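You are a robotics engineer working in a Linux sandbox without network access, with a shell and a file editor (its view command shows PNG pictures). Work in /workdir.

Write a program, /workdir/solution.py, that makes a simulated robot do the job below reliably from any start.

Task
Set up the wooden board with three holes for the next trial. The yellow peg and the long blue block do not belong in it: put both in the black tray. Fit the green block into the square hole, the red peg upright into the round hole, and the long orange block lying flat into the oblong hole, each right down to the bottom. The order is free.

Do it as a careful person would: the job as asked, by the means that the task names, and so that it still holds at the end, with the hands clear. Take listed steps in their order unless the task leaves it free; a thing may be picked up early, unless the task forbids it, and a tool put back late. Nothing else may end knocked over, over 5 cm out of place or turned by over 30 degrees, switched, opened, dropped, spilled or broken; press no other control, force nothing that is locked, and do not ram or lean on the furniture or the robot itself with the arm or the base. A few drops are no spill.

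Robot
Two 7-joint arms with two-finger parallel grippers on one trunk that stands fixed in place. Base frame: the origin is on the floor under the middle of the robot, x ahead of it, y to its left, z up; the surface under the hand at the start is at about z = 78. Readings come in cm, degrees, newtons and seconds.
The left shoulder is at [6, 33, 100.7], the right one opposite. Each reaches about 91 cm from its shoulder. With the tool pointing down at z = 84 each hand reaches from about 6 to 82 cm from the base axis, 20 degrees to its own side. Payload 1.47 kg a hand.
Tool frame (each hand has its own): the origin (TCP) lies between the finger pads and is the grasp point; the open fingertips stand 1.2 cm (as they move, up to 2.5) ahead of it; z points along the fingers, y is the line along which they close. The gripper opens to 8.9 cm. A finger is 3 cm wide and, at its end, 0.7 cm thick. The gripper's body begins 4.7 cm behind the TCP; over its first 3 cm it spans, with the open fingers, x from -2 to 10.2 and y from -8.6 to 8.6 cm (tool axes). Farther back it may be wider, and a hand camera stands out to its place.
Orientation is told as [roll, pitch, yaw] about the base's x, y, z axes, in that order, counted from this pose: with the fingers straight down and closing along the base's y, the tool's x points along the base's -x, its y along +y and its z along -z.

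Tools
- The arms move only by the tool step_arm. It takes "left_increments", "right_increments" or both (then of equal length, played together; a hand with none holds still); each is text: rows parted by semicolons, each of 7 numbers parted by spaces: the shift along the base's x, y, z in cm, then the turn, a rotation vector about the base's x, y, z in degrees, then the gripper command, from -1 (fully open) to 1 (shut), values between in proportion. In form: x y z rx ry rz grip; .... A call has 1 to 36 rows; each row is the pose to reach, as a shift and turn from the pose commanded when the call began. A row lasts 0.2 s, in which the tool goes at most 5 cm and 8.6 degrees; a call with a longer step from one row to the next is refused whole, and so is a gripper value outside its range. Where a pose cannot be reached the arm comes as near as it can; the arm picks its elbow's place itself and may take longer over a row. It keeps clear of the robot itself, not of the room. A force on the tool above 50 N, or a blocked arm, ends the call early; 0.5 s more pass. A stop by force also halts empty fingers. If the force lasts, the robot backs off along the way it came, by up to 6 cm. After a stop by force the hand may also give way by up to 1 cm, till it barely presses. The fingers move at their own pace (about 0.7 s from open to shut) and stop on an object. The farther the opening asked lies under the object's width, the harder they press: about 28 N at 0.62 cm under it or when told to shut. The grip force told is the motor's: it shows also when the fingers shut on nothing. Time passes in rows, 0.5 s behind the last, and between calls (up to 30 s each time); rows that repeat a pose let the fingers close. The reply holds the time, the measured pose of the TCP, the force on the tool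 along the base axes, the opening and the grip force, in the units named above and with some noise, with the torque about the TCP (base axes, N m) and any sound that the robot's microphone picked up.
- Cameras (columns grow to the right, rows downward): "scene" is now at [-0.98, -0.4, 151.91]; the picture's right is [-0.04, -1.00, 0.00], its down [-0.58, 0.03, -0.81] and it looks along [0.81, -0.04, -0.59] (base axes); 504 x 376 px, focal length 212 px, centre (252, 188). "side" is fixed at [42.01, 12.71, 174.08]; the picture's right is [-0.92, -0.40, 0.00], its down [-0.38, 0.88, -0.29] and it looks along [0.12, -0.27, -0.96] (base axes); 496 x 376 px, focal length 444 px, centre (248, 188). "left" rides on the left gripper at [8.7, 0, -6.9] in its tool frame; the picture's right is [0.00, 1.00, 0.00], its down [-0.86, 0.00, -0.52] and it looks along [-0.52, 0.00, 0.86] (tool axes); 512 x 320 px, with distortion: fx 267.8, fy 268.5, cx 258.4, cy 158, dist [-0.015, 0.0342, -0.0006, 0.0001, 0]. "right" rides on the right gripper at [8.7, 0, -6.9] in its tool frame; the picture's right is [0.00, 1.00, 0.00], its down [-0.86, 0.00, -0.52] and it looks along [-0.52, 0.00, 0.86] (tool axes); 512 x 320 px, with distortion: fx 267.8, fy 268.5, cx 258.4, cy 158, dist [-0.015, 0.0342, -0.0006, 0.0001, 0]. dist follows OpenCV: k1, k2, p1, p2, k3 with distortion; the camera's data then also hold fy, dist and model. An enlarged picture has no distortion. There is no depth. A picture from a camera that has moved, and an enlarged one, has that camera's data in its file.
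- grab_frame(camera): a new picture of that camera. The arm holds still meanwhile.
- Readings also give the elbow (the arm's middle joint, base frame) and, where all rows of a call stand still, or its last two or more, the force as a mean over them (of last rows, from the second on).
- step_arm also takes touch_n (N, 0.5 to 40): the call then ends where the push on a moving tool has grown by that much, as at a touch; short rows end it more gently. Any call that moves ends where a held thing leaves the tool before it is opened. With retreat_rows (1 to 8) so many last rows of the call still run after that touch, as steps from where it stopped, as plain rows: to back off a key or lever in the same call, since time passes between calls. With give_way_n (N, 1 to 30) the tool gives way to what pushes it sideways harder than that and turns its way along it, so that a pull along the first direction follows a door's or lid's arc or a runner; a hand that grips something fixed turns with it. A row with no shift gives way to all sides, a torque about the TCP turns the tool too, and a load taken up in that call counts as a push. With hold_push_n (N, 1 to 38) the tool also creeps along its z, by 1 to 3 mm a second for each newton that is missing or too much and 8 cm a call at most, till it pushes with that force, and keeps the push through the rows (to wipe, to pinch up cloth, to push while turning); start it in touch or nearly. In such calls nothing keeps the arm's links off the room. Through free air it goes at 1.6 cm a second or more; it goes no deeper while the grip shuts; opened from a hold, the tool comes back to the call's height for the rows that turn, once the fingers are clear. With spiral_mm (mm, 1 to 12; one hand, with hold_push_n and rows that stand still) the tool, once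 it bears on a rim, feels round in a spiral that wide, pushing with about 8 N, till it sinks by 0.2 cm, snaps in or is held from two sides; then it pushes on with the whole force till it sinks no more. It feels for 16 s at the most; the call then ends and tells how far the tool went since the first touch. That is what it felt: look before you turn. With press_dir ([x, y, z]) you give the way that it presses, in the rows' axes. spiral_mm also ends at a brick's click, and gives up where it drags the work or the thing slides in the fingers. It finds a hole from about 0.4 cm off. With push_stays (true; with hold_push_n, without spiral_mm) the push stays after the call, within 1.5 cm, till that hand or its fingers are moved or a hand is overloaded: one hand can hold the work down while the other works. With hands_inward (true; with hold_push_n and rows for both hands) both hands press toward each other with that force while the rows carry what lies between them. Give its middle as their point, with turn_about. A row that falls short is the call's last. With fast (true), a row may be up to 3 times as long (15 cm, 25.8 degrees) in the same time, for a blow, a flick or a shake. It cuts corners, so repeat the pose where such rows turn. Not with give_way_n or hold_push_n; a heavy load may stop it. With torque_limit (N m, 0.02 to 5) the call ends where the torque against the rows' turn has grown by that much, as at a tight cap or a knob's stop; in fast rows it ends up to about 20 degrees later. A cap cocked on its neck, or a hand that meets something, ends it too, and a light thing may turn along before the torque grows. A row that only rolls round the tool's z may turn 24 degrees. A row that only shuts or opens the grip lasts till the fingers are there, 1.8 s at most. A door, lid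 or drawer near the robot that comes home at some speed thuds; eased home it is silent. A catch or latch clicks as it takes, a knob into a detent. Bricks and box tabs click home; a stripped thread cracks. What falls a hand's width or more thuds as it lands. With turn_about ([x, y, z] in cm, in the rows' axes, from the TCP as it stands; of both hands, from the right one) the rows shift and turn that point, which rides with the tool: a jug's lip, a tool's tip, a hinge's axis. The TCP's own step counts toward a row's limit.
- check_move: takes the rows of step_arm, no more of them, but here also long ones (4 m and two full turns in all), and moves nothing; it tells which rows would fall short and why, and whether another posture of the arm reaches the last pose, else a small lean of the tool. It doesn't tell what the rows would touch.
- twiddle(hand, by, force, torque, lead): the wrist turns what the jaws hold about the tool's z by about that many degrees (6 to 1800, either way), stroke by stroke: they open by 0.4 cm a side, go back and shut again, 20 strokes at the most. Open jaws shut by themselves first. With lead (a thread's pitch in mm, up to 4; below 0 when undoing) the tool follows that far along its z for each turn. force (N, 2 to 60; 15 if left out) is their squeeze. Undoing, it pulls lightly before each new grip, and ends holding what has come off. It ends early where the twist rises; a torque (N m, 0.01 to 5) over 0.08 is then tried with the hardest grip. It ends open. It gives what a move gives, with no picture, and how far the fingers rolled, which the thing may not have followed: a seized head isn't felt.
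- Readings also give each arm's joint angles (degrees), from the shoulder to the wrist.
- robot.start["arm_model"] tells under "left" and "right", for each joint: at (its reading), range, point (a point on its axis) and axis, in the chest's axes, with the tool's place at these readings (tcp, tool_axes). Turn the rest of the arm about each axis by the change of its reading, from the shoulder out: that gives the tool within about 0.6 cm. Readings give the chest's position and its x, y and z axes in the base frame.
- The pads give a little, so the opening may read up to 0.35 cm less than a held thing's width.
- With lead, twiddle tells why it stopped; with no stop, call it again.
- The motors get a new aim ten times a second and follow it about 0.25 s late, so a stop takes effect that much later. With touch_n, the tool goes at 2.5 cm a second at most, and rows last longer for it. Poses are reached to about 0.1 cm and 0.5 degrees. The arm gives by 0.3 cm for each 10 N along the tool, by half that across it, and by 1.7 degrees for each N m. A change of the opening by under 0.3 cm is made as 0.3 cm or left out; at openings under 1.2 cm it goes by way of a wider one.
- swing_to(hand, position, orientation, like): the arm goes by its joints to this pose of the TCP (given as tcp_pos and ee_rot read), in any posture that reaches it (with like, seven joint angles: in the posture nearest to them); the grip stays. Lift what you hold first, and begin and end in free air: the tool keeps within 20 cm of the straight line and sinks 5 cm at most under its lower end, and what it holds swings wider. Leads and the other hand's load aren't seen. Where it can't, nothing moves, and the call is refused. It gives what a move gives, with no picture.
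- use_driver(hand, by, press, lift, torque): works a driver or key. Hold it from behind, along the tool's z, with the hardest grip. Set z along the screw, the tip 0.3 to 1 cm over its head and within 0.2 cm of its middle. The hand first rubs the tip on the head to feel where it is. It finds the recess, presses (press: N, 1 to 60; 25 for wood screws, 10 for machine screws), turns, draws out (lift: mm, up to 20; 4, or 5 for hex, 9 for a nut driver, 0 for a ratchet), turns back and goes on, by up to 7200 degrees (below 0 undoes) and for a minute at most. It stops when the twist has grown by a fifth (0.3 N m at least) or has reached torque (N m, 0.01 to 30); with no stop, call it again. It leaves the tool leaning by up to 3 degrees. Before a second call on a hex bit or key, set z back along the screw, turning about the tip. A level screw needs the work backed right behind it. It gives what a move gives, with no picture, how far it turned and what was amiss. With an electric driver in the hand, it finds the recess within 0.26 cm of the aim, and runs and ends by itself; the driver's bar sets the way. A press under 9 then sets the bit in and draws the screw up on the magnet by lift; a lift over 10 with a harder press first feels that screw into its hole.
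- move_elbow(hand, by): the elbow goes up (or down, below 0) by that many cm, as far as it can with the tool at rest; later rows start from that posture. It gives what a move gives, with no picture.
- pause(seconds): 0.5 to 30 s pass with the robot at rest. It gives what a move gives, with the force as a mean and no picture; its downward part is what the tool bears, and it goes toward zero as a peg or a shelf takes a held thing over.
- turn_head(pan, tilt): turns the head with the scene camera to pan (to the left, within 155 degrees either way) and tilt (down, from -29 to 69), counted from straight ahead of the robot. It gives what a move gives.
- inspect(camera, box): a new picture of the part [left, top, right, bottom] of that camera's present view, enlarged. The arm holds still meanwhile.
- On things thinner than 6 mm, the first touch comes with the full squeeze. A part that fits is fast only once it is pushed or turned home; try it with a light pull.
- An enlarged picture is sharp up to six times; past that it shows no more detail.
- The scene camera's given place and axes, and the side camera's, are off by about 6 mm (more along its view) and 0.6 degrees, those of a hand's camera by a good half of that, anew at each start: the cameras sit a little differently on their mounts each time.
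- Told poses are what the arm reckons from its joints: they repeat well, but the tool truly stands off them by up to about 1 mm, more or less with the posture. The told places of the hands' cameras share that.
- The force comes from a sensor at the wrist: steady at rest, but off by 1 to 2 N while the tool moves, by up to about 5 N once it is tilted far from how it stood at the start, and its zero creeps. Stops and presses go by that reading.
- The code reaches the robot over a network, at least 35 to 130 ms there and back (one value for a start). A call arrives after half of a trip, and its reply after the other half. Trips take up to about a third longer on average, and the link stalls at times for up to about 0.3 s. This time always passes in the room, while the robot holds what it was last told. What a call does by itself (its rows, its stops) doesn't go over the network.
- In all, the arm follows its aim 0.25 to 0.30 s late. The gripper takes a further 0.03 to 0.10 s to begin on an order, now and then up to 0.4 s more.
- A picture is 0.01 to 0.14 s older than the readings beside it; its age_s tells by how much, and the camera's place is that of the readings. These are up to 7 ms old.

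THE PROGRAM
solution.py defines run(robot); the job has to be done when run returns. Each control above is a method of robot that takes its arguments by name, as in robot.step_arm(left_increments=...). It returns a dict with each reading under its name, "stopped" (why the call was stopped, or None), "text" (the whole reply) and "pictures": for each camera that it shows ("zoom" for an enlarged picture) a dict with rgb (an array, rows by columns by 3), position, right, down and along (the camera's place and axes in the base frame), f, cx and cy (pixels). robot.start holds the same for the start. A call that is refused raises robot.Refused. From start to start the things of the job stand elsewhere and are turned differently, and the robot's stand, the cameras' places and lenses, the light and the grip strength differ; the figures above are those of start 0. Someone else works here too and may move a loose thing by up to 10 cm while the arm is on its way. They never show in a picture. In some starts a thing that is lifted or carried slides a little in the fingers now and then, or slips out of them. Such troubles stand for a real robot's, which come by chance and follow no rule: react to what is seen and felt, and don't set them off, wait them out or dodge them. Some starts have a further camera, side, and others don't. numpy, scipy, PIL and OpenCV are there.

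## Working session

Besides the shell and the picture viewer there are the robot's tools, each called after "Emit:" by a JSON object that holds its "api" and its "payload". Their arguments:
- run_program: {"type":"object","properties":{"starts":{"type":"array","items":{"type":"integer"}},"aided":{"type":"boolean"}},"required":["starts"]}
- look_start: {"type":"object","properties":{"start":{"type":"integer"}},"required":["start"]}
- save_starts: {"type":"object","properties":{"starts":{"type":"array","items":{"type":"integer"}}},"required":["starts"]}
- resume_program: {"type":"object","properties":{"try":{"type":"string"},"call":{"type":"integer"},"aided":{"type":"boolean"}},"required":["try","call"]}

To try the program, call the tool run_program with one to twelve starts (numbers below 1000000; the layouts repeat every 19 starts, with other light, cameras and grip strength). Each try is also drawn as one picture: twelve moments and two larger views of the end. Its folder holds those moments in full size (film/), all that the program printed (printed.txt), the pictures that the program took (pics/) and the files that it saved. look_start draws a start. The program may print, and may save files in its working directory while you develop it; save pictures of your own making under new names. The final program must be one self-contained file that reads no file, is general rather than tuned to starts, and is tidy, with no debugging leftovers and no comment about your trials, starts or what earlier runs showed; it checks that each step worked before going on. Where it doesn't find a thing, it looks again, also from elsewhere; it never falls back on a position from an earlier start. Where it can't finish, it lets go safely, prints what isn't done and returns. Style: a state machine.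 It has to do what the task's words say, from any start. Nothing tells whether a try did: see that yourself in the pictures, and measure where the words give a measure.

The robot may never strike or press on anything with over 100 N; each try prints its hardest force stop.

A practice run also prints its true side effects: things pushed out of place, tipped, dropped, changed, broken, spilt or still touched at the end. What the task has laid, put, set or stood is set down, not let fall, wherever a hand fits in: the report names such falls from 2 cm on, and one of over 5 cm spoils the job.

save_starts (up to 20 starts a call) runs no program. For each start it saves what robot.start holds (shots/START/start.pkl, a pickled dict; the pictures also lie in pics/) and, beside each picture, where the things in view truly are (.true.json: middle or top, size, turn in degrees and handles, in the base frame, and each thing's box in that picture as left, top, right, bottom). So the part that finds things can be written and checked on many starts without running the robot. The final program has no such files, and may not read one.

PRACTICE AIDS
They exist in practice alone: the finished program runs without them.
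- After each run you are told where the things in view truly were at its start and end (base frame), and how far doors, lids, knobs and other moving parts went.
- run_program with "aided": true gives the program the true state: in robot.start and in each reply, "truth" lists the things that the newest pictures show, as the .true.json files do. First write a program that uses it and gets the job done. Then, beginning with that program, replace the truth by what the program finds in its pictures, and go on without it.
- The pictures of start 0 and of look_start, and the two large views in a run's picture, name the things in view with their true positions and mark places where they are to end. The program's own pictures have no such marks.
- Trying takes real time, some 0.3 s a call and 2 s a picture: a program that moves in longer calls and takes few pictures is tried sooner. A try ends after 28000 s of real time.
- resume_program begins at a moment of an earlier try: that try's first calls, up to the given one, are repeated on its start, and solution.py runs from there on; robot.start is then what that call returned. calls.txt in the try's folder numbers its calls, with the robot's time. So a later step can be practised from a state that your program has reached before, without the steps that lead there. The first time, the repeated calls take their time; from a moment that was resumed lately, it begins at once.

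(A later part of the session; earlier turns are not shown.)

Emit:
{"api": "run_program", "payload": {"starts": [5,6,9,11,15,16,17,26,29,37], "aided": true}}

```text
start 5: the program ran to its end; ended at 312 s after 195 calls; force stops 0; side effects: none; picture: runs/007_start5/film.png
truly, at the start (base frame, cm): round peg middle [50.0, 11.6, 81.8], turned 180.0 degrees; tray top [66.8, 12.2, 78.4], turned -10.0 degrees; long blue block middle [50.0, -0.5, 81.8], turned 180.0 degrees; green block middle [78.0, -33.9, 79.5], turned 137.0 degrees; square hole top [50.0, 11.6, 78.8], turned 180.0 degrees; round peg middle [69.7, 25.7, 81.0], turned 158.0 degrees; round hole top [50.0, 6.3, 78.8], turned 180.0 degrees; long orange block middle [58.8, -18.2, 79.5], turned -106.0 degrees; oblong hole top [50.0, -0.5, 78.8], turned 180.0 degrees; long red block middle [60.2, -25.6, 79.5], turned 180.0 degrees; fitting board middle [50.0, 4.8, 79.3], turned 180.0 degrees; long red block middle [60.2, -35.6, 79.5], turned -179.0 degrees; purple block middle [70.2, -25.1, 79.5], turned 178.0 degrees; block scale tare button middle [49.9, 46.5, 79.9], slid to -0.0 (shut 0.0, open 0.2); sorting tray middle [66.8, 12.2, 79.6], turned -10.0 degrees; purple block middle [80.0, -24.8, 79.5], turned 179.0 degrees
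truly, at the end (base frame, cm): round peg middle [63.6, 13.7, 81.4], turned -132.0 degrees; tray top [66.8, 12.2, 78.4], turned -10.0 degrees; long blue block middle [70.6, 12.5, 81.4], turned -175.0 degrees; green block middle [50.0, 11.5, 80.3], turned 180.0 degrees; square hole top [50.0, 11.6, 78.8], turned -180.0 degrees; round peg middle [49.9, 6.4, 81.8], turned 156.0 degrees; round hole top [50.0, 6.3, 78.8], turned -180.0 degrees; long orange block middle [50.1, -0.4, 80.3], turned 1.0 degrees; oblong hole top [50.0, -0.5, 78.8], turned -180.0 degrees; block scale tare button middle [49.9, 46.5, 79.9], slid to -0.0 (shut 0.0, open 0.2); block scale middle [58.5, 52.0, 78.9], turned -90.0 degrees; long red block middle [60.2, -35.6, 79.5], turned -179.0 degrees
truly, parts that move: block scale tare button slides from 0 (shut) to 2 (open) mm: -0 at the start, -0 to -0 on the way, -0 at the end; scale power button slides from 0 (shut) to 2 (open) mm: -0 at the start, -0 to -0 on the way, -0 at the end; block box lid turns from 0 (shut) to 104 (open) degrees: -0 at the start, -0 to -0 on the way, -0 at the end
All five pieces are in place.

start 6: the program ran to its end; ended at 305 s after 186 calls; force stops 0; side effects: none; picture: runs/007_start6/film.png
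truly, at the start (base frame, cm): round peg middle [50.0, 10.4, 81.8], turned 180.0 degrees; tray top [65.3, 1.1, 78.4], turned -7.0 degrees; long blue block middle [50.0, -1.7, 81.8], turned 180.0 degrees; green block middle [68.1, -40.6, 79.5], turned -70.0 degrees; square hole top [50.0, 10.4, 78.8], turned 180.0 degrees; round peg middle [75.5, 20.1, 81.0], turned -117.0 degrees; round hole top [50.0, 5.1, 78.8], turned 180.0 degrees; long orange block middle [52.1, -20.4, 79.5], turned 158.0 degrees; oblong hole top [50.0, -1.7, 78.8], turned 180.0 degrees; long red block middle [60.2, -26.8, 79.5], turned 180.0 degrees; long red block middle [60.2, -36.8, 79.5], turned -179.0 degrees; fitting board middle [50.0, 3.6, 79.3], turned 180.0 degrees; purple block middle [70.2, -26.3, 79.5], turned 178.0 degrees; sorting tray middle [65.3, 1.1, 79.6], turned -7.0 degrees
truly, at the end (base frame, cm): round peg middle [61.9, 2.5, 81.4], turned 173.0 degrees; tray top [65.3, 1.1, 78.4], turned -7.0 degrees; long blue block middle [68.9, 0.6, 81.4], turned 172.0 degrees; green block middle [49.9, 10.6, 80.3], turned -90.0 degrees; square hole top [50.0, 10.4, 78.8], turned 180.0 degrees; round peg middle [50.1, 5.1, 81.8], turned -116.0 degrees; round hole top [50.0, 5.1, 78.8], turned 180.0 degrees; long orange block middle [50.0, -1.8, 80.3], turned -179.0 degrees; oblong hole top [50.0, -1.7, 78.8], turned 180.0 degrees; scale power button middle [49.9, 57.5, 80.1], slid to -0.0 (shut 0.0, open 0.2); block scale tare button middle [49.9, 46.5, 79.9], slid to -0.0 (shut 0.0, open 0.2); block scale middle [58.5, 52.0, 78.9], turned -90.0 degrees; long red block middle [60.2, -36.8, 79.5], turned -179.0 degrees
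truly, parts that move: scale power button slides from 0 (shut) to 2 (open) mm: -0 at the start, -0 to -0 on the way, -0 at the end; block scale tare button slides from 0 (shut) to 2 (open) mm: -0 at the start, -0 to -0 on the way, -0 at the end; timer reset button slides from 0 (shut) to 3 (open) mm: -0 at the start, -0 to -0 on the way, -0 at the end; timer stop button slides from 0 (shut) to 3 (open) mm: -0 at the start, -0 to -0 on the way, -0 at the end; timer start button slides from 0 (shut) to 3 (open) mm: -0 at the start, -0 to -0 on the way, -0 at the end; block box lid turns from 0 (shut) to 104 (open) degrees: -0 at the start, -0 to -0 on the way, -0 at the end
All five pieces are in place.

start 9: the program ran to its end; ended at 321 s after 185 calls; force stops 0; side effects: none; picture: runs/007_start9/film.png
truly, at the start (base frame, cm): round peg middle [50.0, 2.7, 81.8], turned -180.0 degrees; tray top [66.1, 4.2, 78.4], turned -65.0 degrees; long blue block middle [50.0, -9.4, 81.8], turned -180.0 degrees; green block middle [65.5, -40.9, 79.5], turned -160.0 degrees; square hole top [50.0, 2.7, 78.8], turned -180.0 degrees; round peg middle [73.3, 17.6, 81.0], turned 57.0 degrees; round hole top [50.0, -2.6, 78.8], turned -180.0 degrees; long orange block middle [63.6, -21.2, 79.5], turned 148.0 degrees; oblong hole top [50.0, -9.4, 78.8], turned -180.0 degrees; fitting board middle [50.0, -4.1, 79.3], turned -180.0 degrees; block scale tare button middle [49.9, 36.5, 79.9], slid to -0.0 (shut 0.0, open 0.2); sorting tray middle [66.1, 4.2, 79.6], turned -65.0 degrees; block scale middle [58.5, 42.0, 78.9], turned -90.0 degrees; scale power button middle [49.9, 47.5, 80.1], slid to -0.0 (shut 0.0, open 0.2); long red block middle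 [60.2, -34.5, 79.5], turned -180.0 degrees
truly, at the end (base frame, cm): round peg middle [63.7, 7.2, 81.4], turned 175.0 degrees; tray top [66.1, 4.2, 78.4], turned -65.0 degrees; long blue block middle [66.9, 0.5, 81.4], turned 176.0 degrees; green block middle [50.0, 2.7, 80.3], turned 180.0 degrees; square hole top [50.0, 2.7, 78.8], turned 180.0 degrees; round peg middle [50.1, -2.6, 81.8], turned 57.0 degrees; round hole top [50.0, -2.6, 78.8], turned 180.0 degrees; long orange block middle [50.1, -9.3, 80.3], turned 179.0 degrees; oblong hole top [50.0, -9.4, 78.8], turned 180.0 degrees; scale power button middle [49.9, 47.5, 80.1], slid to -0.0 (shut 0.0, open 0.2); block scale tare button middle [49.9, 36.5, 79.9], slid to -0.0 (shut 0.0, open 0.2); long red block middle [60.2, -44.5, 79.5], turned -179.0 degrees; block scale middle [58.5, 42.0, 78.9], turned -90.0 degrees; orange block middle [70.0, -53.7, 79.5], turned -179.0 degrees; long red block middle [60.2, -34.5, 79.5], turned -180.0 degrees
truly, parts that move: block scale tare button slides from 0 (shut) to 2 (open) mm: -0 at the start, -0 to -0 on the way, -0 at the end; scale power button slides from 0 (shut) to 2 (open) mm: -0 at the start, -0 to -0 on the way, -0 at the end; timer reset button slides from 0 (shut) to 3 (open) mm: -0 at the start, -0 to -0 on the way, -0 at the end; timer stop button slides from 0 (shut) to 3 (open) mm: -0 at the start, -0 to -0 on the way, -0 at the end; block box lid turns from 0 (shut) to 104 (open) degrees: -0 at the start, -0 to -0 on the way, -0 at the end; timer start button slides from 0 (shut) to 3 (open) mm: -0 at the start, -0 to -0 on the way, -0 at the end
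All five pieces are in place.

start 11: the program ran to its end; ended at 339 s after 191 calls; force stops 0; side effects: none; picture: runs/007_start11/film.png
truly, at the start (base frame, cm): round peg middle [43.4, 11.8, 81.8], turned 180.0 degrees; tray top [61.0, 17.9, 78.4], turned 160.0 degrees; long blue block middle [43.4, -0.3, 81.8], turned 180.0 degrees; green block middle [64.3, -32.2, 79.5], turned -23.0 degrees; square hole top [43.4, 11.8, 78.8], turned 180.0 degrees; round peg middle [59.8, 29.1, 81.0], turned -58.0 degrees; round hole top [43.4, 6.5, 78.8], turned 180.0 degrees; long orange block middle [54.1, -10.8, 79.5], turned 136.0 degrees; oblong hole top [43.4, -0.3, 78.8], turned 180.0 degrees; fitting board middle [43.4, 5.0, 79.3], turned 180.0 degrees; long red block middle [53.6, -25.4, 79.5], turned 180.0 degrees; purple block middle [63.6, -24.9, 79.5], turned 178.0 degrees; long red block middle [53.6, -35.4, 79.5], turned -179.0 degrees; purple block middle [73.4, -24.6, 79.5], turned 179.0 degrees; sorting tray middle [61.0, 17.9, 79.6], turned 160.0 degrees; block scale tare button middle [49.9, 41.5, 79.9], slid to -0.0 (shut 0.0, open 0.2)
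truly, at the end (base frame, cm): round peg middle [58.1, 20.1, 81.4], turned -126.0 degrees; tray top [61.0, 17.9, 78.4], turned 160.0 degrees; long blue block middle [64.2, 15.7, 81.4], turned 175.0 degrees; green block middle [43.4, 11.8, 80.3], turned -2.0 degrees; square hole top [43.4, 11.8, 78.8], turned -180.0 degrees; round peg middle [43.4, 6.6, 81.8], turned -59.0 degrees; round hole top [43.4, 6.5, 78.8], turned -180.0 degrees; long orange block middle [43.4, -0.3, 80.3], turned 180.0 degrees; oblong hole top [43.4, -0.3, 78.8], turned -180.0 degrees; scale power button middle [49.9, 52.5, 80.1], slid to -0.0 (shut 0.0, open 0.2); block scale tare button middle [49.9, 41.5, 79.9], slid to -0.0 (shut 0.0, open 0.2); block scale middle [58.5, 47.0, 78.9], turned -90.0 degrees; long red block middle [53.6, -35.4, 79.5], turned -179.0 degrees; orange block middle [63.4, -44.6, 79.5], turned -179.0 degrees
truly, parts that move: block scale tare button slides from 0 (shut) to 2 (open) mm: -0 at the start, -0 to -0 on the way, -0 at the end; scale power button slides from 0 (shut) to 2 (open) mm: -0 at the start, -0 to -0 on the way, -0 at the end; block box lid turns from 0 (shut) to 104 (open) degrees: -0 at the start, -0 to -0 on the way, -0 at the end; timer reset button slides from 0 (shut) to 3 (open) mm: -0 at the start, -0 to -0 on the way, -0 at the end; timer stop button slides from 0 (shut) to 3 (open) mm: -0 at the start, -0 to -0 on the way, -0 at the end; timer start button slides from 0 (shut) to 3 (open) mm: -0 at the start, -0 to -0 on the way, -0 at the end
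All five pieces are in place.

start 15: the program ran to its end; ended at 331 s after 191 calls; force stops 0; side effects: none; picture: runs/007_start15/film.png
truly, at the start (base frame, cm): round peg middle [50.0, 6.9, 81.8], turned 180.0 degrees; tray top [69.1, 3.8, 78.4], turned -16.0 degrees; long blue block middle [50.0, -5.2, 81.8], turned 180.0 degrees; green block middle [67.5, -42.8, 79.5], turned 116.0 degrees; square hole top [50.0, 6.9, 78.8], turned 180.0 degrees; round peg middle [70.6, 26.8, 81.0], turned -129.0 degrees; round hole top [50.0, 1.6, 78.8], turned 180.0 degrees; long orange block middle [56.5, -16.6, 79.5], turned -82.0 degrees; oblong hole top [50.0, -5.2, 78.8], turned 180.0 degrees; fitting board middle [50.0, 0.1, 79.3], turned 180.0 degrees; long red block middle [60.2, -30.3, 79.5], turned 180.0 degrees; long red block middle [60.2, -40.3, 79.5], turned -179.0 degrees; block scale tare button middle [49.9, 41.5, 79.9], slid to -0.0 (shut 0.0, open 0.2); sorting tray middle [69.1, 3.8, 79.6], turned -16.0 degrees; purple block middle [70.2, -29.8, 79.5], turned 178.0 degrees
truly, at the end (base frame, cm): round peg middle [66.0, 5.7, 81.4], turned -137.0 degrees; tray top [69.1, 3.8, 78.4], turned -16.0 degrees; long blue block middle [72.3, 1.8, 81.4], turned 180.0 degrees; green block middle [49.9, 6.9, 80.3], turned -180.0 degrees; square hole top [50.0, 6.9, 78.8], turned 180.0 degrees; round peg middle [50.1, 1.6, 81.8], turned -129.0 degrees; round hole top [50.0, 1.6, 78.8], turned 180.0 degrees; long orange block middle [50.0, -5.1, 80.3], turned 0.0 degrees; oblong hole top [50.0, -5.2, 78.8], turned 180.0 degrees; block scale tare button middle [49.9, 41.5, 79.9], slid to -0.0 (shut 0.0, open 0.2); block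 scale middle [58.5, 47.0, 78.9], turned -90.0 degrees; long red block middle [60.2, -40.3, 79.5], turned -179.0 degrees; orange block middle [70.0, -49.5, 79.5], turned -179.0 degrees
truly, parts that move: block scale tare button slides from 0 (shut) to 2 (open) mm: -0 at the start, -0 to -0 on the way, -0 at the end; scale power button slides from 0 (shut) to 2 (open) mm: -0 at the start, -0 to -0 on the way, -0 at the end; timer reset button slides from 0 (shut) to 3 (open) mm: -0 at the start, -0 to -0 on the way, -0 at the end; timer stop button slides from 0 (shut) to 3 (open) mm: -0 at the start, -0 to -0 on the way, -0 at the end; timer start button slides from 0 (shut) to 3 (open) mm: -0 at the start, -0 to -0 on the way, -0 at the end; block box lid turns from 0 (shut) to 104 (open) degrees: -0 at the start, -0 to -0 on the way, -0 at the end
All five pieces are in place.

start 16: the program ran to its end; ended at 304 s after 184 calls; force stops 0; side effects: none; picture: runs/007_start16/film.png
truly, at the start (base frame, cm): round peg middle [50.0, 7.7, 81.8], turned 180.0 degrees; tray top [69.3, -1.8, 78.4], turned 51.0 degrees; long blue block middle [50.0, -4.4, 81.8], turned 180.0 degrees; green block middle [71.4, -43.9, 79.5], turned 117.0 degrees; square hole top [50.0, 7.7, 78.8], turned 180.0 degrees; round peg middle [71.7, 16.7, 81.0], turned 60.0 degrees; round hole top [50.0, 2.4, 78.8], turned 180.0 degrees; long orange block middle [57.9, -18.7, 79.5], turned -63.0 degrees; oblong hole top [50.0, -4.4, 78.8], turned 180.0 degrees; long red block middle [60.2, -29.5, 79.5], turned 180.0 degrees; fitting board middle [50.0, 0.9, 79.3], turned 180.0 degrees; long red block middle [60.2, -39.5, 79.5], turned -179.0 degrees;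 purple block middle [70.2, -29.0, 79.5], turned 178.0 degrees; block scale tare button middle [49.9, 41.5, 79.9], slid to -0.0 (shut 0.0, open 0.2); sorting tray middle [69.3, -1.8, 79.6], turned 51.0 degrees
truly, at the end (base frame, cm): round peg middle [66.3, -4.0, 81.4], turned -175.0 degrees; tray top [69.3, -1.8, 78.4], turned 51.0 degrees; long blue block middle [70.8, 1.7, 81.4], turned 171.0 degrees; green block middle [50.0, 7.8, 80.3], turned 92.0 degrees; square hole top [50.0, 7.7, 78.8], turned 180.0 degrees; round peg middle [50.1, 2.3, 81.8], turned 60.0 degrees; round hole top [50.0, 2.4, 78.8], turned 180.0 degrees; long orange block middle [50.0, -4.4, 80.3], turned -1.0 degrees; oblong hole top [50.0, -4.4, 78.8], turned 180.0 degrees; scale power button middle [49.9, 52.5, 80.1], slid to -0.0 (shut 0.0, open 0.2); block scale tare button middle [49.9, 41.5, 79.9], slid to -0.0 (shut 0.0, open 0.2); block scale middle [58.5, 47.0, 78.9], turned -90.0 degrees; long red block middle [60.2, -39.5, 79.5], turned -179.0 degrees; orange block middle [69.9, -48.8, 79.5], turned -179.0 degrees
truly, parts that move: block scale tare button slides from 0 (shut) to 2 (open) mm: -0 at the start, -0 to -0 on the way, -0 at the end; scale power button slides from 0 (shut) to 2 (open) mm: -0 at the start, -0 to -0 on the way, -0 at the end; timer reset button slides from 0 (shut) to 3 (open) mm: -0 at the start, -0 to -0 on the way, -0 at the end; timer stop button slides from 0 (shut) to 3 (open) mm: -0 at the start, -0 to -0 on the way, -0 at the end; block box lid turns from 0 (shut) to 104 (open) degrees: -0 at the start, -0 to -0 on the way, -0 at the end; timer start button slides from 0 (shut) to 3 (open) mm: -0 at the start, -0 to -0 on the way, -0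 at the end
All five pieces are in place.

start 17: the program ran to its end; ended at 326 s after 191 calls; force stops 0; side effects: none; picture: runs/007_start17/film.png
truly, at the start (base frame, cm): round peg middle [50.0, 9.3, 81.8], turned -180.0 degrees; tray top [68.2, 2.4, 78.4], turned 154.0 degrees; long blue block middle [50.0, -2.8, 81.8], turned -180.0 degrees; green block middle [71.6, -39.4, 79.5], turned -152.0 degrees; square hole top [50.0, 9.3, 78.8], turned -180.0 degrees; round peg middle [61.9, 23.4, 81.0], turned 171.0 degrees; round hole top [50.0, 4.0, 78.8], turned -180.0 degrees; long orange block middle [59.0, -9.2, 79.5], turned 92.0 degrees; oblong hole top [50.0, -2.8, 78.8], turned -180.0 degrees; fitting board middle [50.0, 2.5, 79.3], turned -180.0 degrees; block scale tare button middle [49.9, 46.5, 79.9], slid to -0.0 (shut 0.0, open 0.2); long red block middle [60.2, -27.9, 79.5], turned -180.0 degrees; sorting tray middle [68.2, 2.4, 79.6], turned 154.0 degrees
truly, at the end (base frame, cm): round peg middle [64.7, 2.9, 81.4], turned 139.0 degrees; tray top [68.2, 2.4, 78.4], turned 154.0 degrees; long blue block middle [71.2, 0.0, 81.4], turned 170.0 degrees; green block middle [50.0, 9.1, 80.3], turned -179.0 degrees; square hole top [50.0, 9.3, 78.8], turned 180.0 degrees; round peg middle [50.1, 4.0, 81.8], turned 173.0 degrees; round hole top [50.0, 4.0, 78.8], turned 180.0 degrees; long orange block middle [50.0, -2.9, 80.3], turned -180.0 degrees; oblong hole top [50.0, -2.8, 78.8], turned 180.0 degrees; scale power button middle [49.9, 57.5, 80.1], slid to -0.0 (shut 0.0, open 0.2); block scale tare button middle [49.9, 46.5, 79.9], slid to -0.0 (shut 0.0, open 0.2); block scale middle [58.5, 52.0, 78.9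], turned -90.0 degrees; long red block middle [60.2, -37.9, 79.5], turned -179.0 degrees; orange block middle [70.0, -47.1, 79.5], turned -179.0 degrees
truly, parts that move: block scale tare button slides from 0 (shut) to 2 (open) mm: -0 at the start, -0 to -0 on the way, -0 at the end; scale power button slides from 0 (shut) to 2 (open) mm: -0 at the start, -0 to -0 on the way, -0 at the end; timer reset button slides from 0 (shut) to 3 (open) mm: -0 at the start, -0 to -0 on the way, -0 at the end; timer stop button slides from 0 (shut) to 3 (open) mm: -0 at the start, -0 to -0 on the way, -0 at the end; block box lid turns from 0 (shut) to 104 (open) degrees: -0 at the start, -0 to -0 on the way, -0 at the end
All five pieces are in place.

start 26: the program ran to its end; ended at 306 s after 187 calls; force stops 0; side effects: none; picture: runs/007_start26/film.png
truly, at the start (base frame, cm): round peg middle [53.6, 11.8, 81.8], turned -180.0 degrees; tray top [68.2, -4.6, 78.4], turned -105.0 degrees; long blue block middle [53.6, -0.3, 81.8], turned -180.0 degrees; green block middle [69.1, -27.1, 79.5], turned -6.0 degrees; square hole top [53.6, 11.8, 78.8], turned -180.0 degrees; round peg middle [73.1, 17.4, 81.0], turned -127.0 degrees; round hole top [53.6, 6.5, 78.8], turned -180.0 degrees; long orange block middle [55.2, -23.1, 79.5], turned 164.0 degrees; oblong hole top [53.6, -0.3, 78.8], turned -180.0 degrees; fitting board middle [53.6, 5.0, 79.3], turned -180.0 degrees; block scale tare button middle [49.9, 41.5, 79.9], slid to -0.0 (shut 0.0, open 0.2); block scale middle [58.5, 47.0, 78.9], turned -90.0 degrees; long red block middle [63.8, -25.4, 79.5], turned -180.0 degrees; scale power button middle [49.9, 52.5, 80.1], slid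 to -0.0 (shut 0.0, open 0.2); sorting tray middle [68.2, -4.6, 79.6], turned -105.0 degrees
truly, at the end (base frame, cm): round peg middle [68.3, -0.8, 81.4], turned 180.0 degrees; tray top [68.2, -4.6, 78.4], turned -105.0 degrees; long blue block middle [66.4, -7.8, 81.4], turned -180.0 degrees; green block middle [53.7, 11.8, 80.3], turned -2.0 degrees; square hole top [53.6, 11.8, 78.8], turned 180.0 degrees; round peg middle [53.6, 6.5, 81.8], turned -128.0 degrees; round hole top [53.6, 6.5, 78.8], turned 180.0 degrees; long orange block middle [53.7, -0.2, 80.3], turned -179.0 degrees; oblong hole top [53.6, -0.3, 78.8], turned 180.0 degrees; scale power button middle [49.9, 52.5, 80.1], slid to -0.0 (shut 0.0, open 0.2); block scale tare button middle [49.9, 41.5, 79.9], slid to -0.0 (shut 0.0, open 0.2); block scale middle [58.5, 47.0, 78.9], turned -90.0 degrees
truly, parts that move: block scale tare button slides from 0 (shut) to 2 (open) mm: -0 at the start, -0 to -0 on the way, -0 at the end; scale power button slides from 0 (shut) to 2 (open) mm: -0 at the start, -0 to -0 on the way, -0 at the end; block box lid turns from 0 (shut) to 104 (open) degrees: -0 at the start, -0 to -0 on the way, -0 at the end; timer reset button slides from 0 (shut) to 3 (open) mm: -0 at the start, -0 to -0 on the way, -0 at the end; timer stop button slides from 0 (shut) to 3 (open) mm: -0 at the start, -0 to -0 on the way, -0 at the end; timer start button slides from 0 (shut) to 3 (open) mm: -0 at the start, -0 to -0 on the way, -0 at the end
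All five pieces are in place.

start 29: the program ran to its end; ended at 321 s after 184 calls; force stops 0; side effects: none; picture: runs/007_start29/film.png
truly, at the start (base frame, cm): round peg middle [55.0, -4.3, 81.8], turned 180.0 degrees; tray top [74.9, -3.7, 78.4], turned 146.0 degrees; long blue block middle [55.0, -16.4, 81.8], turned 180.0 degrees; green block middle [77.6, -48.4, 79.5], turned 26.0 degrees; square hole top [55.0, -4.3, 78.8], turned 180.0 degrees; round peg middle [72.2, 16.0, 81.0], turned 25.0 degrees; round hole top [55.0, -9.6, 78.8], turned 180.0 degrees; long orange block middle [58.4, -25.6, 79.5], turned -136.0 degrees; oblong hole top [55.0, -16.4, 78.8], turned 180.0 degrees; fitting board middle [55.0, -11.1, 79.3], turned 180.0 degrees; block scale tare button middle [54.9, 36.5, 79.9], slid to -0.0 (shut 0.0, open 0.2)
truly, at the end (base frame, cm): round peg middle [71.5, -2.6, 81.4], turned 176.0 degrees; tray top [74.9, -3.7, 78.4], turned 146.0 degrees; long blue block middle [77.5, -6.5, 81.4], turned -169.0 degrees; green block middle [55.1, -4.2, 80.3], turned 0.0 degrees; square hole top [55.0, -4.3, 78.8], turned 180.0 degrees; round peg middle [55.0, -9.8, 81.8], turned 24.0 degrees; round hole top [55.0, -9.6, 78.8], turned 180.0 degrees; long orange block middle [55.0, -16.5, 80.3], turned -180.0 degrees; oblong hole top [55.0, -16.4, 78.8], turned 180.0 degrees; scale power button middle [54.9, 47.5, 80.1], slid to -0.0 (shut 0.0, open 0.2); long red block middle [65.2, -51.5, 79.5], turned -179.0 degrees; block scale tare button middle [54.9, 36.5, 79.9], slid to -0.0 (shut 0.0, open 0.2); block scale middle [63.5, 42.0, 78.9], turned -90.0 degrees; long red block middle [65.2, -41.5, 79.5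], turned 180.0 degrees
truly, parts that move: block scale tare button slides from 0 (shut) to 2 (open) mm: -0 at the start, -0 to -0 on the way, -0 at the end; scale power button slides from 0 (shut) to 2 (open) mm: -0 at the start, -0 to -0 on the way, -0 at the end; block box lid turns from 0 (shut) to 104 (open) degrees: -0 at the start, -0 to -0 on the way, -0 at the end; timer stop button slides from 0 (shut) to 3 (open) mm: -0 at the start, -0 to -0 on the way, -0 at the end; timer start button slides from 0 (shut) to 3 (open) mm: -0 at the start, -0 to -0 on the way, -0 at the end
All five pieces are in place.

start 37: the program ran to its end; ended at 329 s after 191 calls; force stops 0; side effects: none; picture: runs/007_start37/film.png
truly, at the start (base frame, cm): round peg middle [60.0, 15.3, 81.8], turned 180.0 degrees; tray top [73.9, 12.0, 78.4], turned -91.0 degrees; long blue block middle [60.0, 3.2, 81.8], turned 180.0 degrees; green block middle [86.6, -29.3, 79.5], turned 107.0 degrees; square hole top [60.0, 15.3, 78.8], turned 180.0 degrees; round peg middle [80.9, 30.8, 81.0], turned 108.0 degrees; round hole top [60.0, 10.0, 78.8], turned 180.0 degrees; long orange block middle [68.2, -7.3, 79.5], turned -32.0 degrees; oblong hole top [60.0, 3.2, 78.8], turned 180.0 degrees; fitting board middle [60.0, 8.5, 79.3], turned 180.0 degrees; block scale tare button middle [59.9, 41.5, 79.9], slid to -0.0 (shut 0.0, open 0.2); long red block middle [70.2, -21.9, 79.5], turned 180.0 degrees; sorting tray middle [73.9, 12.0, 79.6], turned -91.0 degrees; long red block middle [70.2, -31.9, 79.5], turned -179.0 degrees; scale power button middle [59.9, 52.5, 80.1], slid to -0.0 (shut 0.0, open 0.2)
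truly, at the end (base frame, cm): round peg middle [73.1, 15.4, 81.4], turned 179.0 degrees; tray top [73.9, 12.0, 78.4], turned -91.0 degrees; long blue block middle [73.0, 8.3, 81.4], turned 179.0 degrees; green block middle [60.2, 14.7, 80.3], turned 89.0 degrees; square hole top [60.2, 14.8, 78.8], turned 179.0 degrees; round peg middle [60.2, 9.5, 81.8], turned 107.0 degrees; round hole top [60.1, 9.5, 78.8], turned 179.0 degrees; long orange block middle [60.0, 2.7, 80.3], turned 0.0 degrees; oblong hole top [60.1, 2.7, 78.8], turned 179.0 degrees; scale power button middle [59.9, 52.5, 80.1], slid to -0.0 (shut 0.0, open 0.2); block scale tare button middle [59.9, 41.5, 79.9], slid to -0.0 (shut 0.0, open 0.2); block scale middle [68.5, 47.0, 78.9], turned -90.0 degrees
truly, parts that move: block scale tare button slides from 0 (shut) to 2 (open) mm: -0 at the start, -0 to -0 on the way, -0 at the end; scale power button slides from 0 (shut) to 2 (open) mm: -0 at the start, -0 to -0 on the way, -0 at the end; block box lid turns from 0 (shut) to 104 (open) degrees: -0 at the start, -0 to -0 on the way, -0 at the end; timer reset button slides from 0 (shut) to 3 (open) mm: -0 at the start, -0 to -0 on the way, -0 at the end; timer stop button slides from 0 (shut) to 3 (open) mm: -0 at the start, -0 to -0 on the way, -0 at the end; timer start button slides from 0 (shut) to 3 (open) mm: -0 at the start, -0 to -0 on the way, -0 at the end
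All five pieces are in place.
```

```bash
cd /workdir && python lg.py '007*'; cat runs/007_start37/log.txt | cut -c1-220
```

```text
007_start11 |Yl y.62 p0/2.8 t.55 a.15 **REFIND@#44 h.58 s0.04 |Bl b.89 p0/2.8 s0.02 |Or o.90 p0/2.2 a.32 s0.49 |Gr g.83 p0/2.2 s0.54 |Rl r.78 p0/2.8 a.50 s-0.14 END 339
007_start15 |Yl y.61 p0/2.8 t.54 h.39 a.13 **REFIND@#44 h.39 a.23 s0.17 |Bl b.83 p16/2.7 s0.09 |Or o.70 p0/2.2 s0.50 |Gr g.87 p0/2.2 s0.40 |Rl r.72 p0/2.8 s-0.11 g.59 END 331
007_start16 |Yl y.79 p8/2.8 s0.05 |Bl b.78 p8/2.8 s0.11 |Or o.68 p0/2.2 s0.56 |Gr g.87 p0/2.2 s0.68 |Rl r.70 p0/2.8 s0.09 END 304
007_start17 |Yl y.83 p0/2.8 a.00 **REFIND@#44 s0.09 |Bl b.84 p16/2.7 s0.08 |Or o.73 p0/2.2 s0.67 |Gr g.87 p0/2.2 s0.34 |Rl r.73 p0/2.8 s0.13 END 326
007_start26 |Yl y.82 p8/2.8 a.51 s0.06 |Br b.78 p0/2.8 s-0.12 b.57 |Or o.86 p0/2.2 s0.40 |Gr g.83 p0/2.2 s0.42 |Rl r.68 p8/2.8 s0.09 END 306
007_start29 |Yr y.82 p8/2.8 a.54 s0.10 |Br b.77 p16/2.7 s-0.02 |Or o.91 p0/2.2 s0.60 |Gr g.83 p16/2.6 s0.61 |Rl r.71 p8/2.8 s0.05 END 321
007_start37 |Yl y.83 p8/2.8 s0.01 |Bl b.76 p8/2.8 a.46 s0.04 |Or o.88 p0/2.2 a.31 s0.61 |Gr g.86 p32/2.9 slid(-0.1,-0.1,-7) a.33 s1.67 a.32 **spiral clock: s0.91 |Rl r.65 p16/2.7 s-0.08 END 329
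007_start5 |Yl y.81 p0/2.8 a.00 **REFIND@#44 a.41 s0.10 |Bl b.87 p0/2.8 s0.01 |Or o.77 p0/2.2 s0.53 |Gr g.75 p16/2.6 s0.61 |Rl r.67 p0/2.8 a.41 s0.57 a.39 s0.24 END 312
007_start6 |Yl y.84 p0/2.8 s0.02 |Bl b.85 p8/2.8 s-0.00 |Or o.89 p0/2.2 s0.67 |Gr g.82 p0/2.2 s0.78 |Rl r.67 p8/2.8 s0.05 END 305
007_start9 |Yl y.82 p0/2.8 s0.09 |Bl b.82 p8/2.8 s-0.02 |Or o.78 p0/2.2 s0.28 |Gr g.86 p0/2.2 s0.34 |Rl r.71 p8/2.8 s0.00 END 321
[0s #0 p0] survey board  
    lead yellow [61.61 15.72 80.3 ] yaw 103.2 zz 0.00 | err [ 1.61  0.42 -1.5 ] dyaw 13.2 tilt 0 []
    lead blue [60.15  3.34 81.8 ] yaw 1.5 zz 1.00 | err [0.15 0.14 0.  ] dyaw 1.5 tilt 0 []
    lead orange [68.13 -7.38 79.5 ] yaw 149.0 zz 0.00 | err [-0.07 -0.08  0.  ] dyaw 1.0 tilt 0 []
    lead green [ 86.84 -28.97  79.5 ] yaw 20.2 zz 1.00 | err [0.24 0.33 0.  ] dyaw 3.2 tilt 0 []
    lead red [83.05 31.63 79.5 ] yaw 110.3 zz 0.00 | err [ 2.15  0.83 -1.5 ] dyaw 2.3 tilt 0 [array([ 70., -22.,  80.]), array([ 70., -32.,  80.])]
    lead board [60.18  8.9  79.3 ] yaw -179.6 zz 1.00 [array([86., 46., 79.])]
    lead tray [73.92 12.15 79.6 ] yaw 89.5 zz 1.00 []
    cpu 20.00
[12s #8 p3] calibrate board left 
    find board 0.78 [59.5   8.73 79.3 ] yaw 179.9 zz 1.00 | err [-0.5   0.23  0.  ] dyaw -0.1 tilt 0
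    calibrate [-0.35  0.21 -0.33 -0.11 -0.09  0.06] misfit 0.029 [0.81 0.89 0.96 0.9 ]
    board [59.9   8.64 79.3 ] yaw -180.0 zz 1.00 | err [-0.1   0.14 -0.  ] dyaw 0.0 tilt 0
[49s #22 p8] check tray left 
    find tray 0.90 [73.73 12.15 79.6 ] yaw 89.2 zz 1.00 | err [-0.17  0.15 -0.  ] dyaw 0.2 tilt 0
    find yellow None
    find blue None
    done []
[57s #28 p10] locate yellow left 
    find yellow 0.83 [59.88 15.44 81.8 ] yaw 0.0 zz 1.00 | err [-0.12  0.14 -0.  ] dyaw 0.0 tilt 0
    done []
[64s #34 p12] grasp yellow left 
    plan_grasp 1.39 tray pitch 8 twist 3 stretch 46.1 grip [-0.19  0.    2.78]
    track 0.86 shift [-0.03  0.    0.  ] [59.86 15.44 81.8 ] yaw 171.0 zz 1.00 | err [-0.14  0.14 -0.  ] dyaw -9.0 tilt 0
[82s #42 p13] carry yellow left tray
    hover tray at [72.61 15.84 88.4 ] goal [72.6  15.82 84.17] pitch 8 twist -1 stretch 58.2 w 3.00
[85s #43 p13] align yellow left 
    find_held 0.82 slid [-0.08 -0.06 -0.01] [-0.12  0.48 -0.09] [72.74 15.86 85.63] yaw 164.5 zz 1.00 | err [-0.16  0.16  0.03] dyaw -14.5 tilt 1
    agreement_both_ways 0.56 shift [ 0.04 -0.16  0.  ] [73.78 11.99 79.6 ] yaw 89.1 zz 1.00 | err [-0.12 -0.01 -0.  ] dyaw 0.1 tilt 0
[87s #45 p14] lower yellow left tray
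    stop#46 stopped in row 21 (left hand): the force on the to [72.79, 15.53, 84.18] [0.1, -0.6, 0.4]
    shortfall 0.01 xy [ 0.06 -0.04]
[92s #46 p14] release yellow left 
[95s #49 p14] check tray left 
    find tray 0.84 [73.8  12.09 79.6 ] yaw 89.1 zz 1.00 | err [-0.1   0.09 -0.  ] dyaw 0.1 tilt 0
    find yellow 0.89 [72.96 15.56 81.4 ] yaw 0.0 zz 1.00 | err [-0.14  0.16 -0.  ] dyaw 1.0 tilt 0
    find blue None
    done ['yellow']
[102s #55 p16] locate blue left 
    find blue 0.76 [59.89  3.36 81.8 ] yaw -0.5 zz 1.00 | err [-0.11  0.16 -0.  ] dyaw -0.5 tilt 0
    done ['yellow']
[112s #61 p18] grasp blue left 
    plan_grasp 1.68 tray pitch 8 twist 28 stretch 51.3 grip [-0.19  0.    2.78]
    track 0.90 shift [-0.08 -0.01  0.  ] [59.81  3.34 81.8 ] yaw 179.1 zz 1.00 | err [-0.19  0.14 -0.  ] dyaw -0.9 tilt 0
[127s #69 p19] carry blue left tray
    hover tray at [72.55  8.54 88.34] goal [72.55  8.51 84.17] pitch 8 twist 19 stretch 60.5 w 3.00
[130s #70 p19] align blue left 
    find_held 0.83 slid [ 0.   -0.07 -0.05] [ 0.08  0.58 -0.04] [72.76  8.6  85.62] yaw 178.9 zz 1.00 | err [-0.24  0.1   0.02] dyaw -0.1 tilt 0
    agreement_both_ways 0.46 shift [-0.02 -0.04  0.  ] [73.78 12.05 79.6 ] yaw 89.1 zz 1.00 | err [-0.12  0.05 -0.  ] dyaw 0.1 tilt 0
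[132s #72 p20] lower blue left tray
    stop#73 stopped in row 20 (left hand): the force on the to [72.65, 8.4, 84.16] [0.7, -0.2, 0.7]
    shortfall 0.04 xy [ 0.09 -0.  ]
[137s #73 p20] release blue left 
[141s #76 p20] check tray left 
    find tray 0.75 [73.8  12.09 79.6 ] yaw 89.2 zz 1.00 | err [-0.1   0.09 -0.  ] dyaw 0.2 tilt 0
    find yellow 0.87 [72.96 15.57 81.4 ] yaw 0.0 zz 1.00 | err [-0.14  0.17 -0.  ] dyaw 1.0 tilt 0
    find blue 0.78 [72.91  8.47 81.4 ] yaw -0.9 zz 1.00 | err [-0.09  0.17 -0.  ] dyaw 0.1 tilt 0
    done ['blue', 'yellow']
[153s #83 p22] calibrate board right 
    find board 0.87 [60.46  8.3  79.3 ] yaw 179.9 zz 1.00 | err [ 0.46 -0.2  -0.  ] dyaw -0.1 tilt 0
    calibrate [ 0.39  0.3   0.42 -0.02  0.17 -0.16] misfit 0.026 [0.72 0.92 0.95 0.92]
    board [59.9   8.42 79.37] yaw -179.9 zz 1.00 | err [-0.1  -0.08  0.07] dyaw 0.1 tilt 0
[170s #97 p27] locate orange right 
    find orange 0.88 [68.09 -7.37 79.57] yaw 149.0 zz 0.00 | err [-0.11 -0.07  0.07] dyaw 1.0 tilt 0
    done ['blue', 'yellow']
[178s #103 p29] grasp orange right 
    plan_grasp 1.54 board pitch 0 twist 37 stretch 59.8 grip [ 0.   -0.    2.19]
    track 0.93 shift [ 0.02 -0.02  0.  ] [68.11 -7.39 79.57] yaw -166.2 zz 0.00 | err [-0.09 -0.09  0.07] dyaw -44.2 tilt 0
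[193s #111 p30] carry orange right board
    hover board at [59.9   3.14 86.35] goal [59.91  3.12 82.57] pitch 0 twist 56 stretch 57.7 w 3.00
[195s #112 p30] align orange right 
    find_held 0.82 slid [ 0.02 -0.05 -0.08] [-0.01 -0.41 -0.2 ] [59.85  3.16 84.24] yaw 65.3 zz -0.01 | err [-0.05 -0.04  0.14] dyaw -24.7 tilt 0
    agreement_both_ways 0.31 shift [-0.    0.01  0.  ] [59.9   8.42 79.37] yaw -179.8 zz 1.00 | err [-0.1  -0.08  0.07] dyaw 0.2 tilt 0
[197s #114 p31] lower orange right board
    stop#115 stopped in row 16 (right hand): the force on the t [59.94, 3.12, 83.1] [0.2, 0.3, 0.3]
    shortfall 0.61 xy [-0.02  0.03]
[201s #115 p31] release orange right 
[205s #118 p31] check board right 
    find board 0.82 [59.89  8.44 79.37] yaw -179.8 zz 1.00 | err [-0.11 -0.06  0.07] dyaw 0.2 tilt 0
    find orange 0.88 [59.89  3.1  80.37] yaw 0.9 zz 0.00 | err [-0.11 -0.1   0.07] dyaw -0.1 tilt 0
    find green None
    find red None
    done ['blue', 'orange', 'yellow']
[210s #124 p33] locate green right 
    find green 0.86 [ 86.45 -29.4   79.57] yaw 17.5 zz 1.00 | err [-0.15 -0.1   0.07] dyaw 0.5 tilt 0
    done ['blue', 'orange', 'yellow']
[219s #129 p35] grasp green right 
    plan_grasp 4.83 board pitch 32 twist 15 stretch 60.0 grip [0.   0.   2.89]
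    track 0.95 shift [-0.02 -0.    0.  ] [ 86.43 -29.4   79.57] yaw -162.7 zz 1.00 | err [-0.17 -0.1   0.07] dyaw 0.3 tilt 0
[231s #137 p36] carry green right board
    hover board at [58.3  15.23 86.66] goal [58.34 15.23 82.83] pitch 32 twist -42 stretch 55.0 w 3.00
[238s #138 p36] align green right 
    find_held 0.89 slid [-0.12  0.03 -0.06] [ 0.01 -7.45 -0.01] [59.71 15.21 84.2 ] yaw -179.7 zz 0.99 | err [-0.29 -0.09  0.1 ] dyaw 0.3 tilt 1
    agreement_both_ways 0.81 shift [-0.04 -0.06  0.  ] [59.85  8.38 79.37] yaw -179.9 zz 1.00 | err [-0.15 -0.12  0.07] dyaw 0.1 tilt 0
    hover board at [58.18 15.18 86.51] goal [58.14 15.21 82.63] pitch 39 twist -43 stretch 53.4 w 3.00
[240s #140 p37] align green right 
    find_held 0.88 slid [ 0.04 -0.01 -0.07] [ 0.01  0.43 -0.08] [59.86 15.16 84.32] yaw -179.7 zz 1.00 | err [-0.34 -0.04  0.12] dyaw 0.3 tilt 7
    agreement_both_ways 0.33 shift [-0.01 -0.    0.  ] [59.84  8.38 79.37] yaw -179.9 zz 1.00 | err [-0.16 -0.12  0.07] dyaw 0.1 tilt 0
[241s #142 p38] lower green right board
    stop#143 stopped in row 12 (right hand): the force on the t [58.21, 15.22, 84.24] [0.0, -0.5, -0.6]
    shortfall 1.67 xy [0.05 0.03]
[244s #143 p38] carry green right board
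    hover board at [58.09 15.15 86.39] goal [58.16 15.19 82.57] pitch 39 twist -43 stretch 53.5 w 3.00
[246s #144 p38] align green right 
    find_held 0.90 slid [0.07 0.02 0.03] [ 0.01  0.24 -0.04] [59.83 15.1  84.2 ] yaw 179.9 zz 1.00 | err [-0.27 -0.    0.1 ] dyaw -0.1 tilt 7
    agreement_both_ways 0.32 shift [0.06 0.01 0.  ] [59.9   8.39 79.37] yaw -179.9 zz 1.00 | err [-0.1  -0.11  0.07] dyaw 0.1 tilt 0
[247s #146 p39] lower green right board
    stop#147 stopped in row 12 (right hand): the force on the t [58.15, 15.3, 84.22] [-0.2, -0.3, -0.4]
    stop#148 stopped in row 2 (right hand): it sank and bears a [57.98, 14.62, 83.47] [-0.3, -0.4, 0.6]
    spiral clock: 255.8 left_tcp_pos: [38.14, 59.94, 107.99] left_ee_rot: [-0.1, -0.2, -139.9] left_wrist_force: [-0.5, -0.4, 0.3] left_mean force: [-0.36, -0.54, 0.38] left_moment: [0.06, -0.08, -0.02] left_grip_width: 
    shortfall 0.91 xy [-0.17 -0.6 ]
[256s #148 p39] release green right 
[260s #151 p39] check board right 
    find board 0.79 [60.02  7.89 79.37] yaw 179.6 zz 1.00 | err [-0.08 -0.11  0.07] dyaw 0.6 tilt 0
    find orange 0.88 [59.94  2.6  80.37] yaw 0.2 zz 0.00 | err [-0.06 -0.1   0.07] dyaw 0.2 tilt 0
    find green 0.86 [60.12 14.63 80.37] yaw -0.4 zz 1.00 | err [-0.08 -0.07  0.07] dyaw 0.6 tilt 0
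    find red None
    done ['blue', 'green', 'orange', 'yellow']
[271s #158 p41] locate red left 
    find red 0.65 [80.77 30.88 81.07] yaw 0.0 zz 1.00 | err [-0.13  0.08  0.07] dyaw -18.0 tilt 0
    done ['blue', 'green', 'orange', 'yellow']
[278s #163 p43] grasp red left 
    plan_grasp 1.88 board pitch 16 twist 2 stretch 60.5 grip [-0.39  0.    2.74]
    track 0.70 shift [-0.03 -0.    0.  ] [80.74 30.88 81.07] yaw 174.0 zz 1.00 | err [-0.16  0.08  0.07] dyaw -24.0 tilt 0
[292s #171 p44] carry red left board
    hover board at [59.57  9.33 88.42] goal [59.65  9.39 84.61] pitch 16 twist 23 stretch 45.4 w 3.00
[296s #172 p44] align red left 
    find_held 0.72 slid [-0.12 -0.08  0.06] [-0.07  1.06 -0.11] [59.84  9.4  85.59] yaw 179.4 zz 1.00 | err [-0.26  0.2  -0.01] dyaw -17.6 tilt 0
    agreement_both_ways 0.91 shift [-0.05  0.22  0.  ] [59.97  8.11 79.37] yaw 179.5 zz 1.00 | err [-0.13  0.11  0.07] dyaw 0.5 tilt 0
[298s #174 p45] lower red left board
    stop#175 stopped in row 17 (left hand): the force on the to [59.82, 9.62, 84.62] [-0.1, -1.0, 0.0]
    shortfall -0.08 xy [0.07 0.09]
[302s #175 p45] release red left 
[306s #178 p45] check board left 
    find board 0.74 [60.05  8.12 79.37] yaw 179.4 zz 1.00 | err [-0.05  0.12  0.07] dyaw 0.4 tilt 0
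    find orange 0.87 [59.97  2.83 80.37] yaw 0.1 zz 0.00 | err [-0.03  0.13  0.07] dyaw 0.1 tilt 0
    find green 0.71 [60.19 14.86 80.37] yaw -0.5 zz 1.00 | err [-0.01  0.16  0.07] dyaw 0.5 tilt 0
    find red 0.76 [60.16  9.7  81.87] yaw 0.0 zz 1.00 | err [-0.04  0.2   0.07] dyaw -17.0 tilt 0
    done ['blue', 'green', 'orange', 'red', 'yellow']
[312s #184 p47] check tray left 
    find tray 0.76 [73.78 12.13 79.67] yaw 89.2 zz 1.00 | err [-0.12  0.13  0.07] dyaw 0.2 tilt 0
    find yellow 0.90 [72.96 15.56 81.47] yaw 0.0 zz 1.00 | err [-0.14  0.16  0.07] dyaw 1.0 tilt 0
    find blue 0.78 [72.92  8.5  81.47] yaw -0.9 zz 1.00 | err [-0.08  0.2   0.07] dyaw 0.1 tilt 0
    done ['blue', 'green', 'orange', 'red', 'yellow']
END 328.90 cpu 64.25
```

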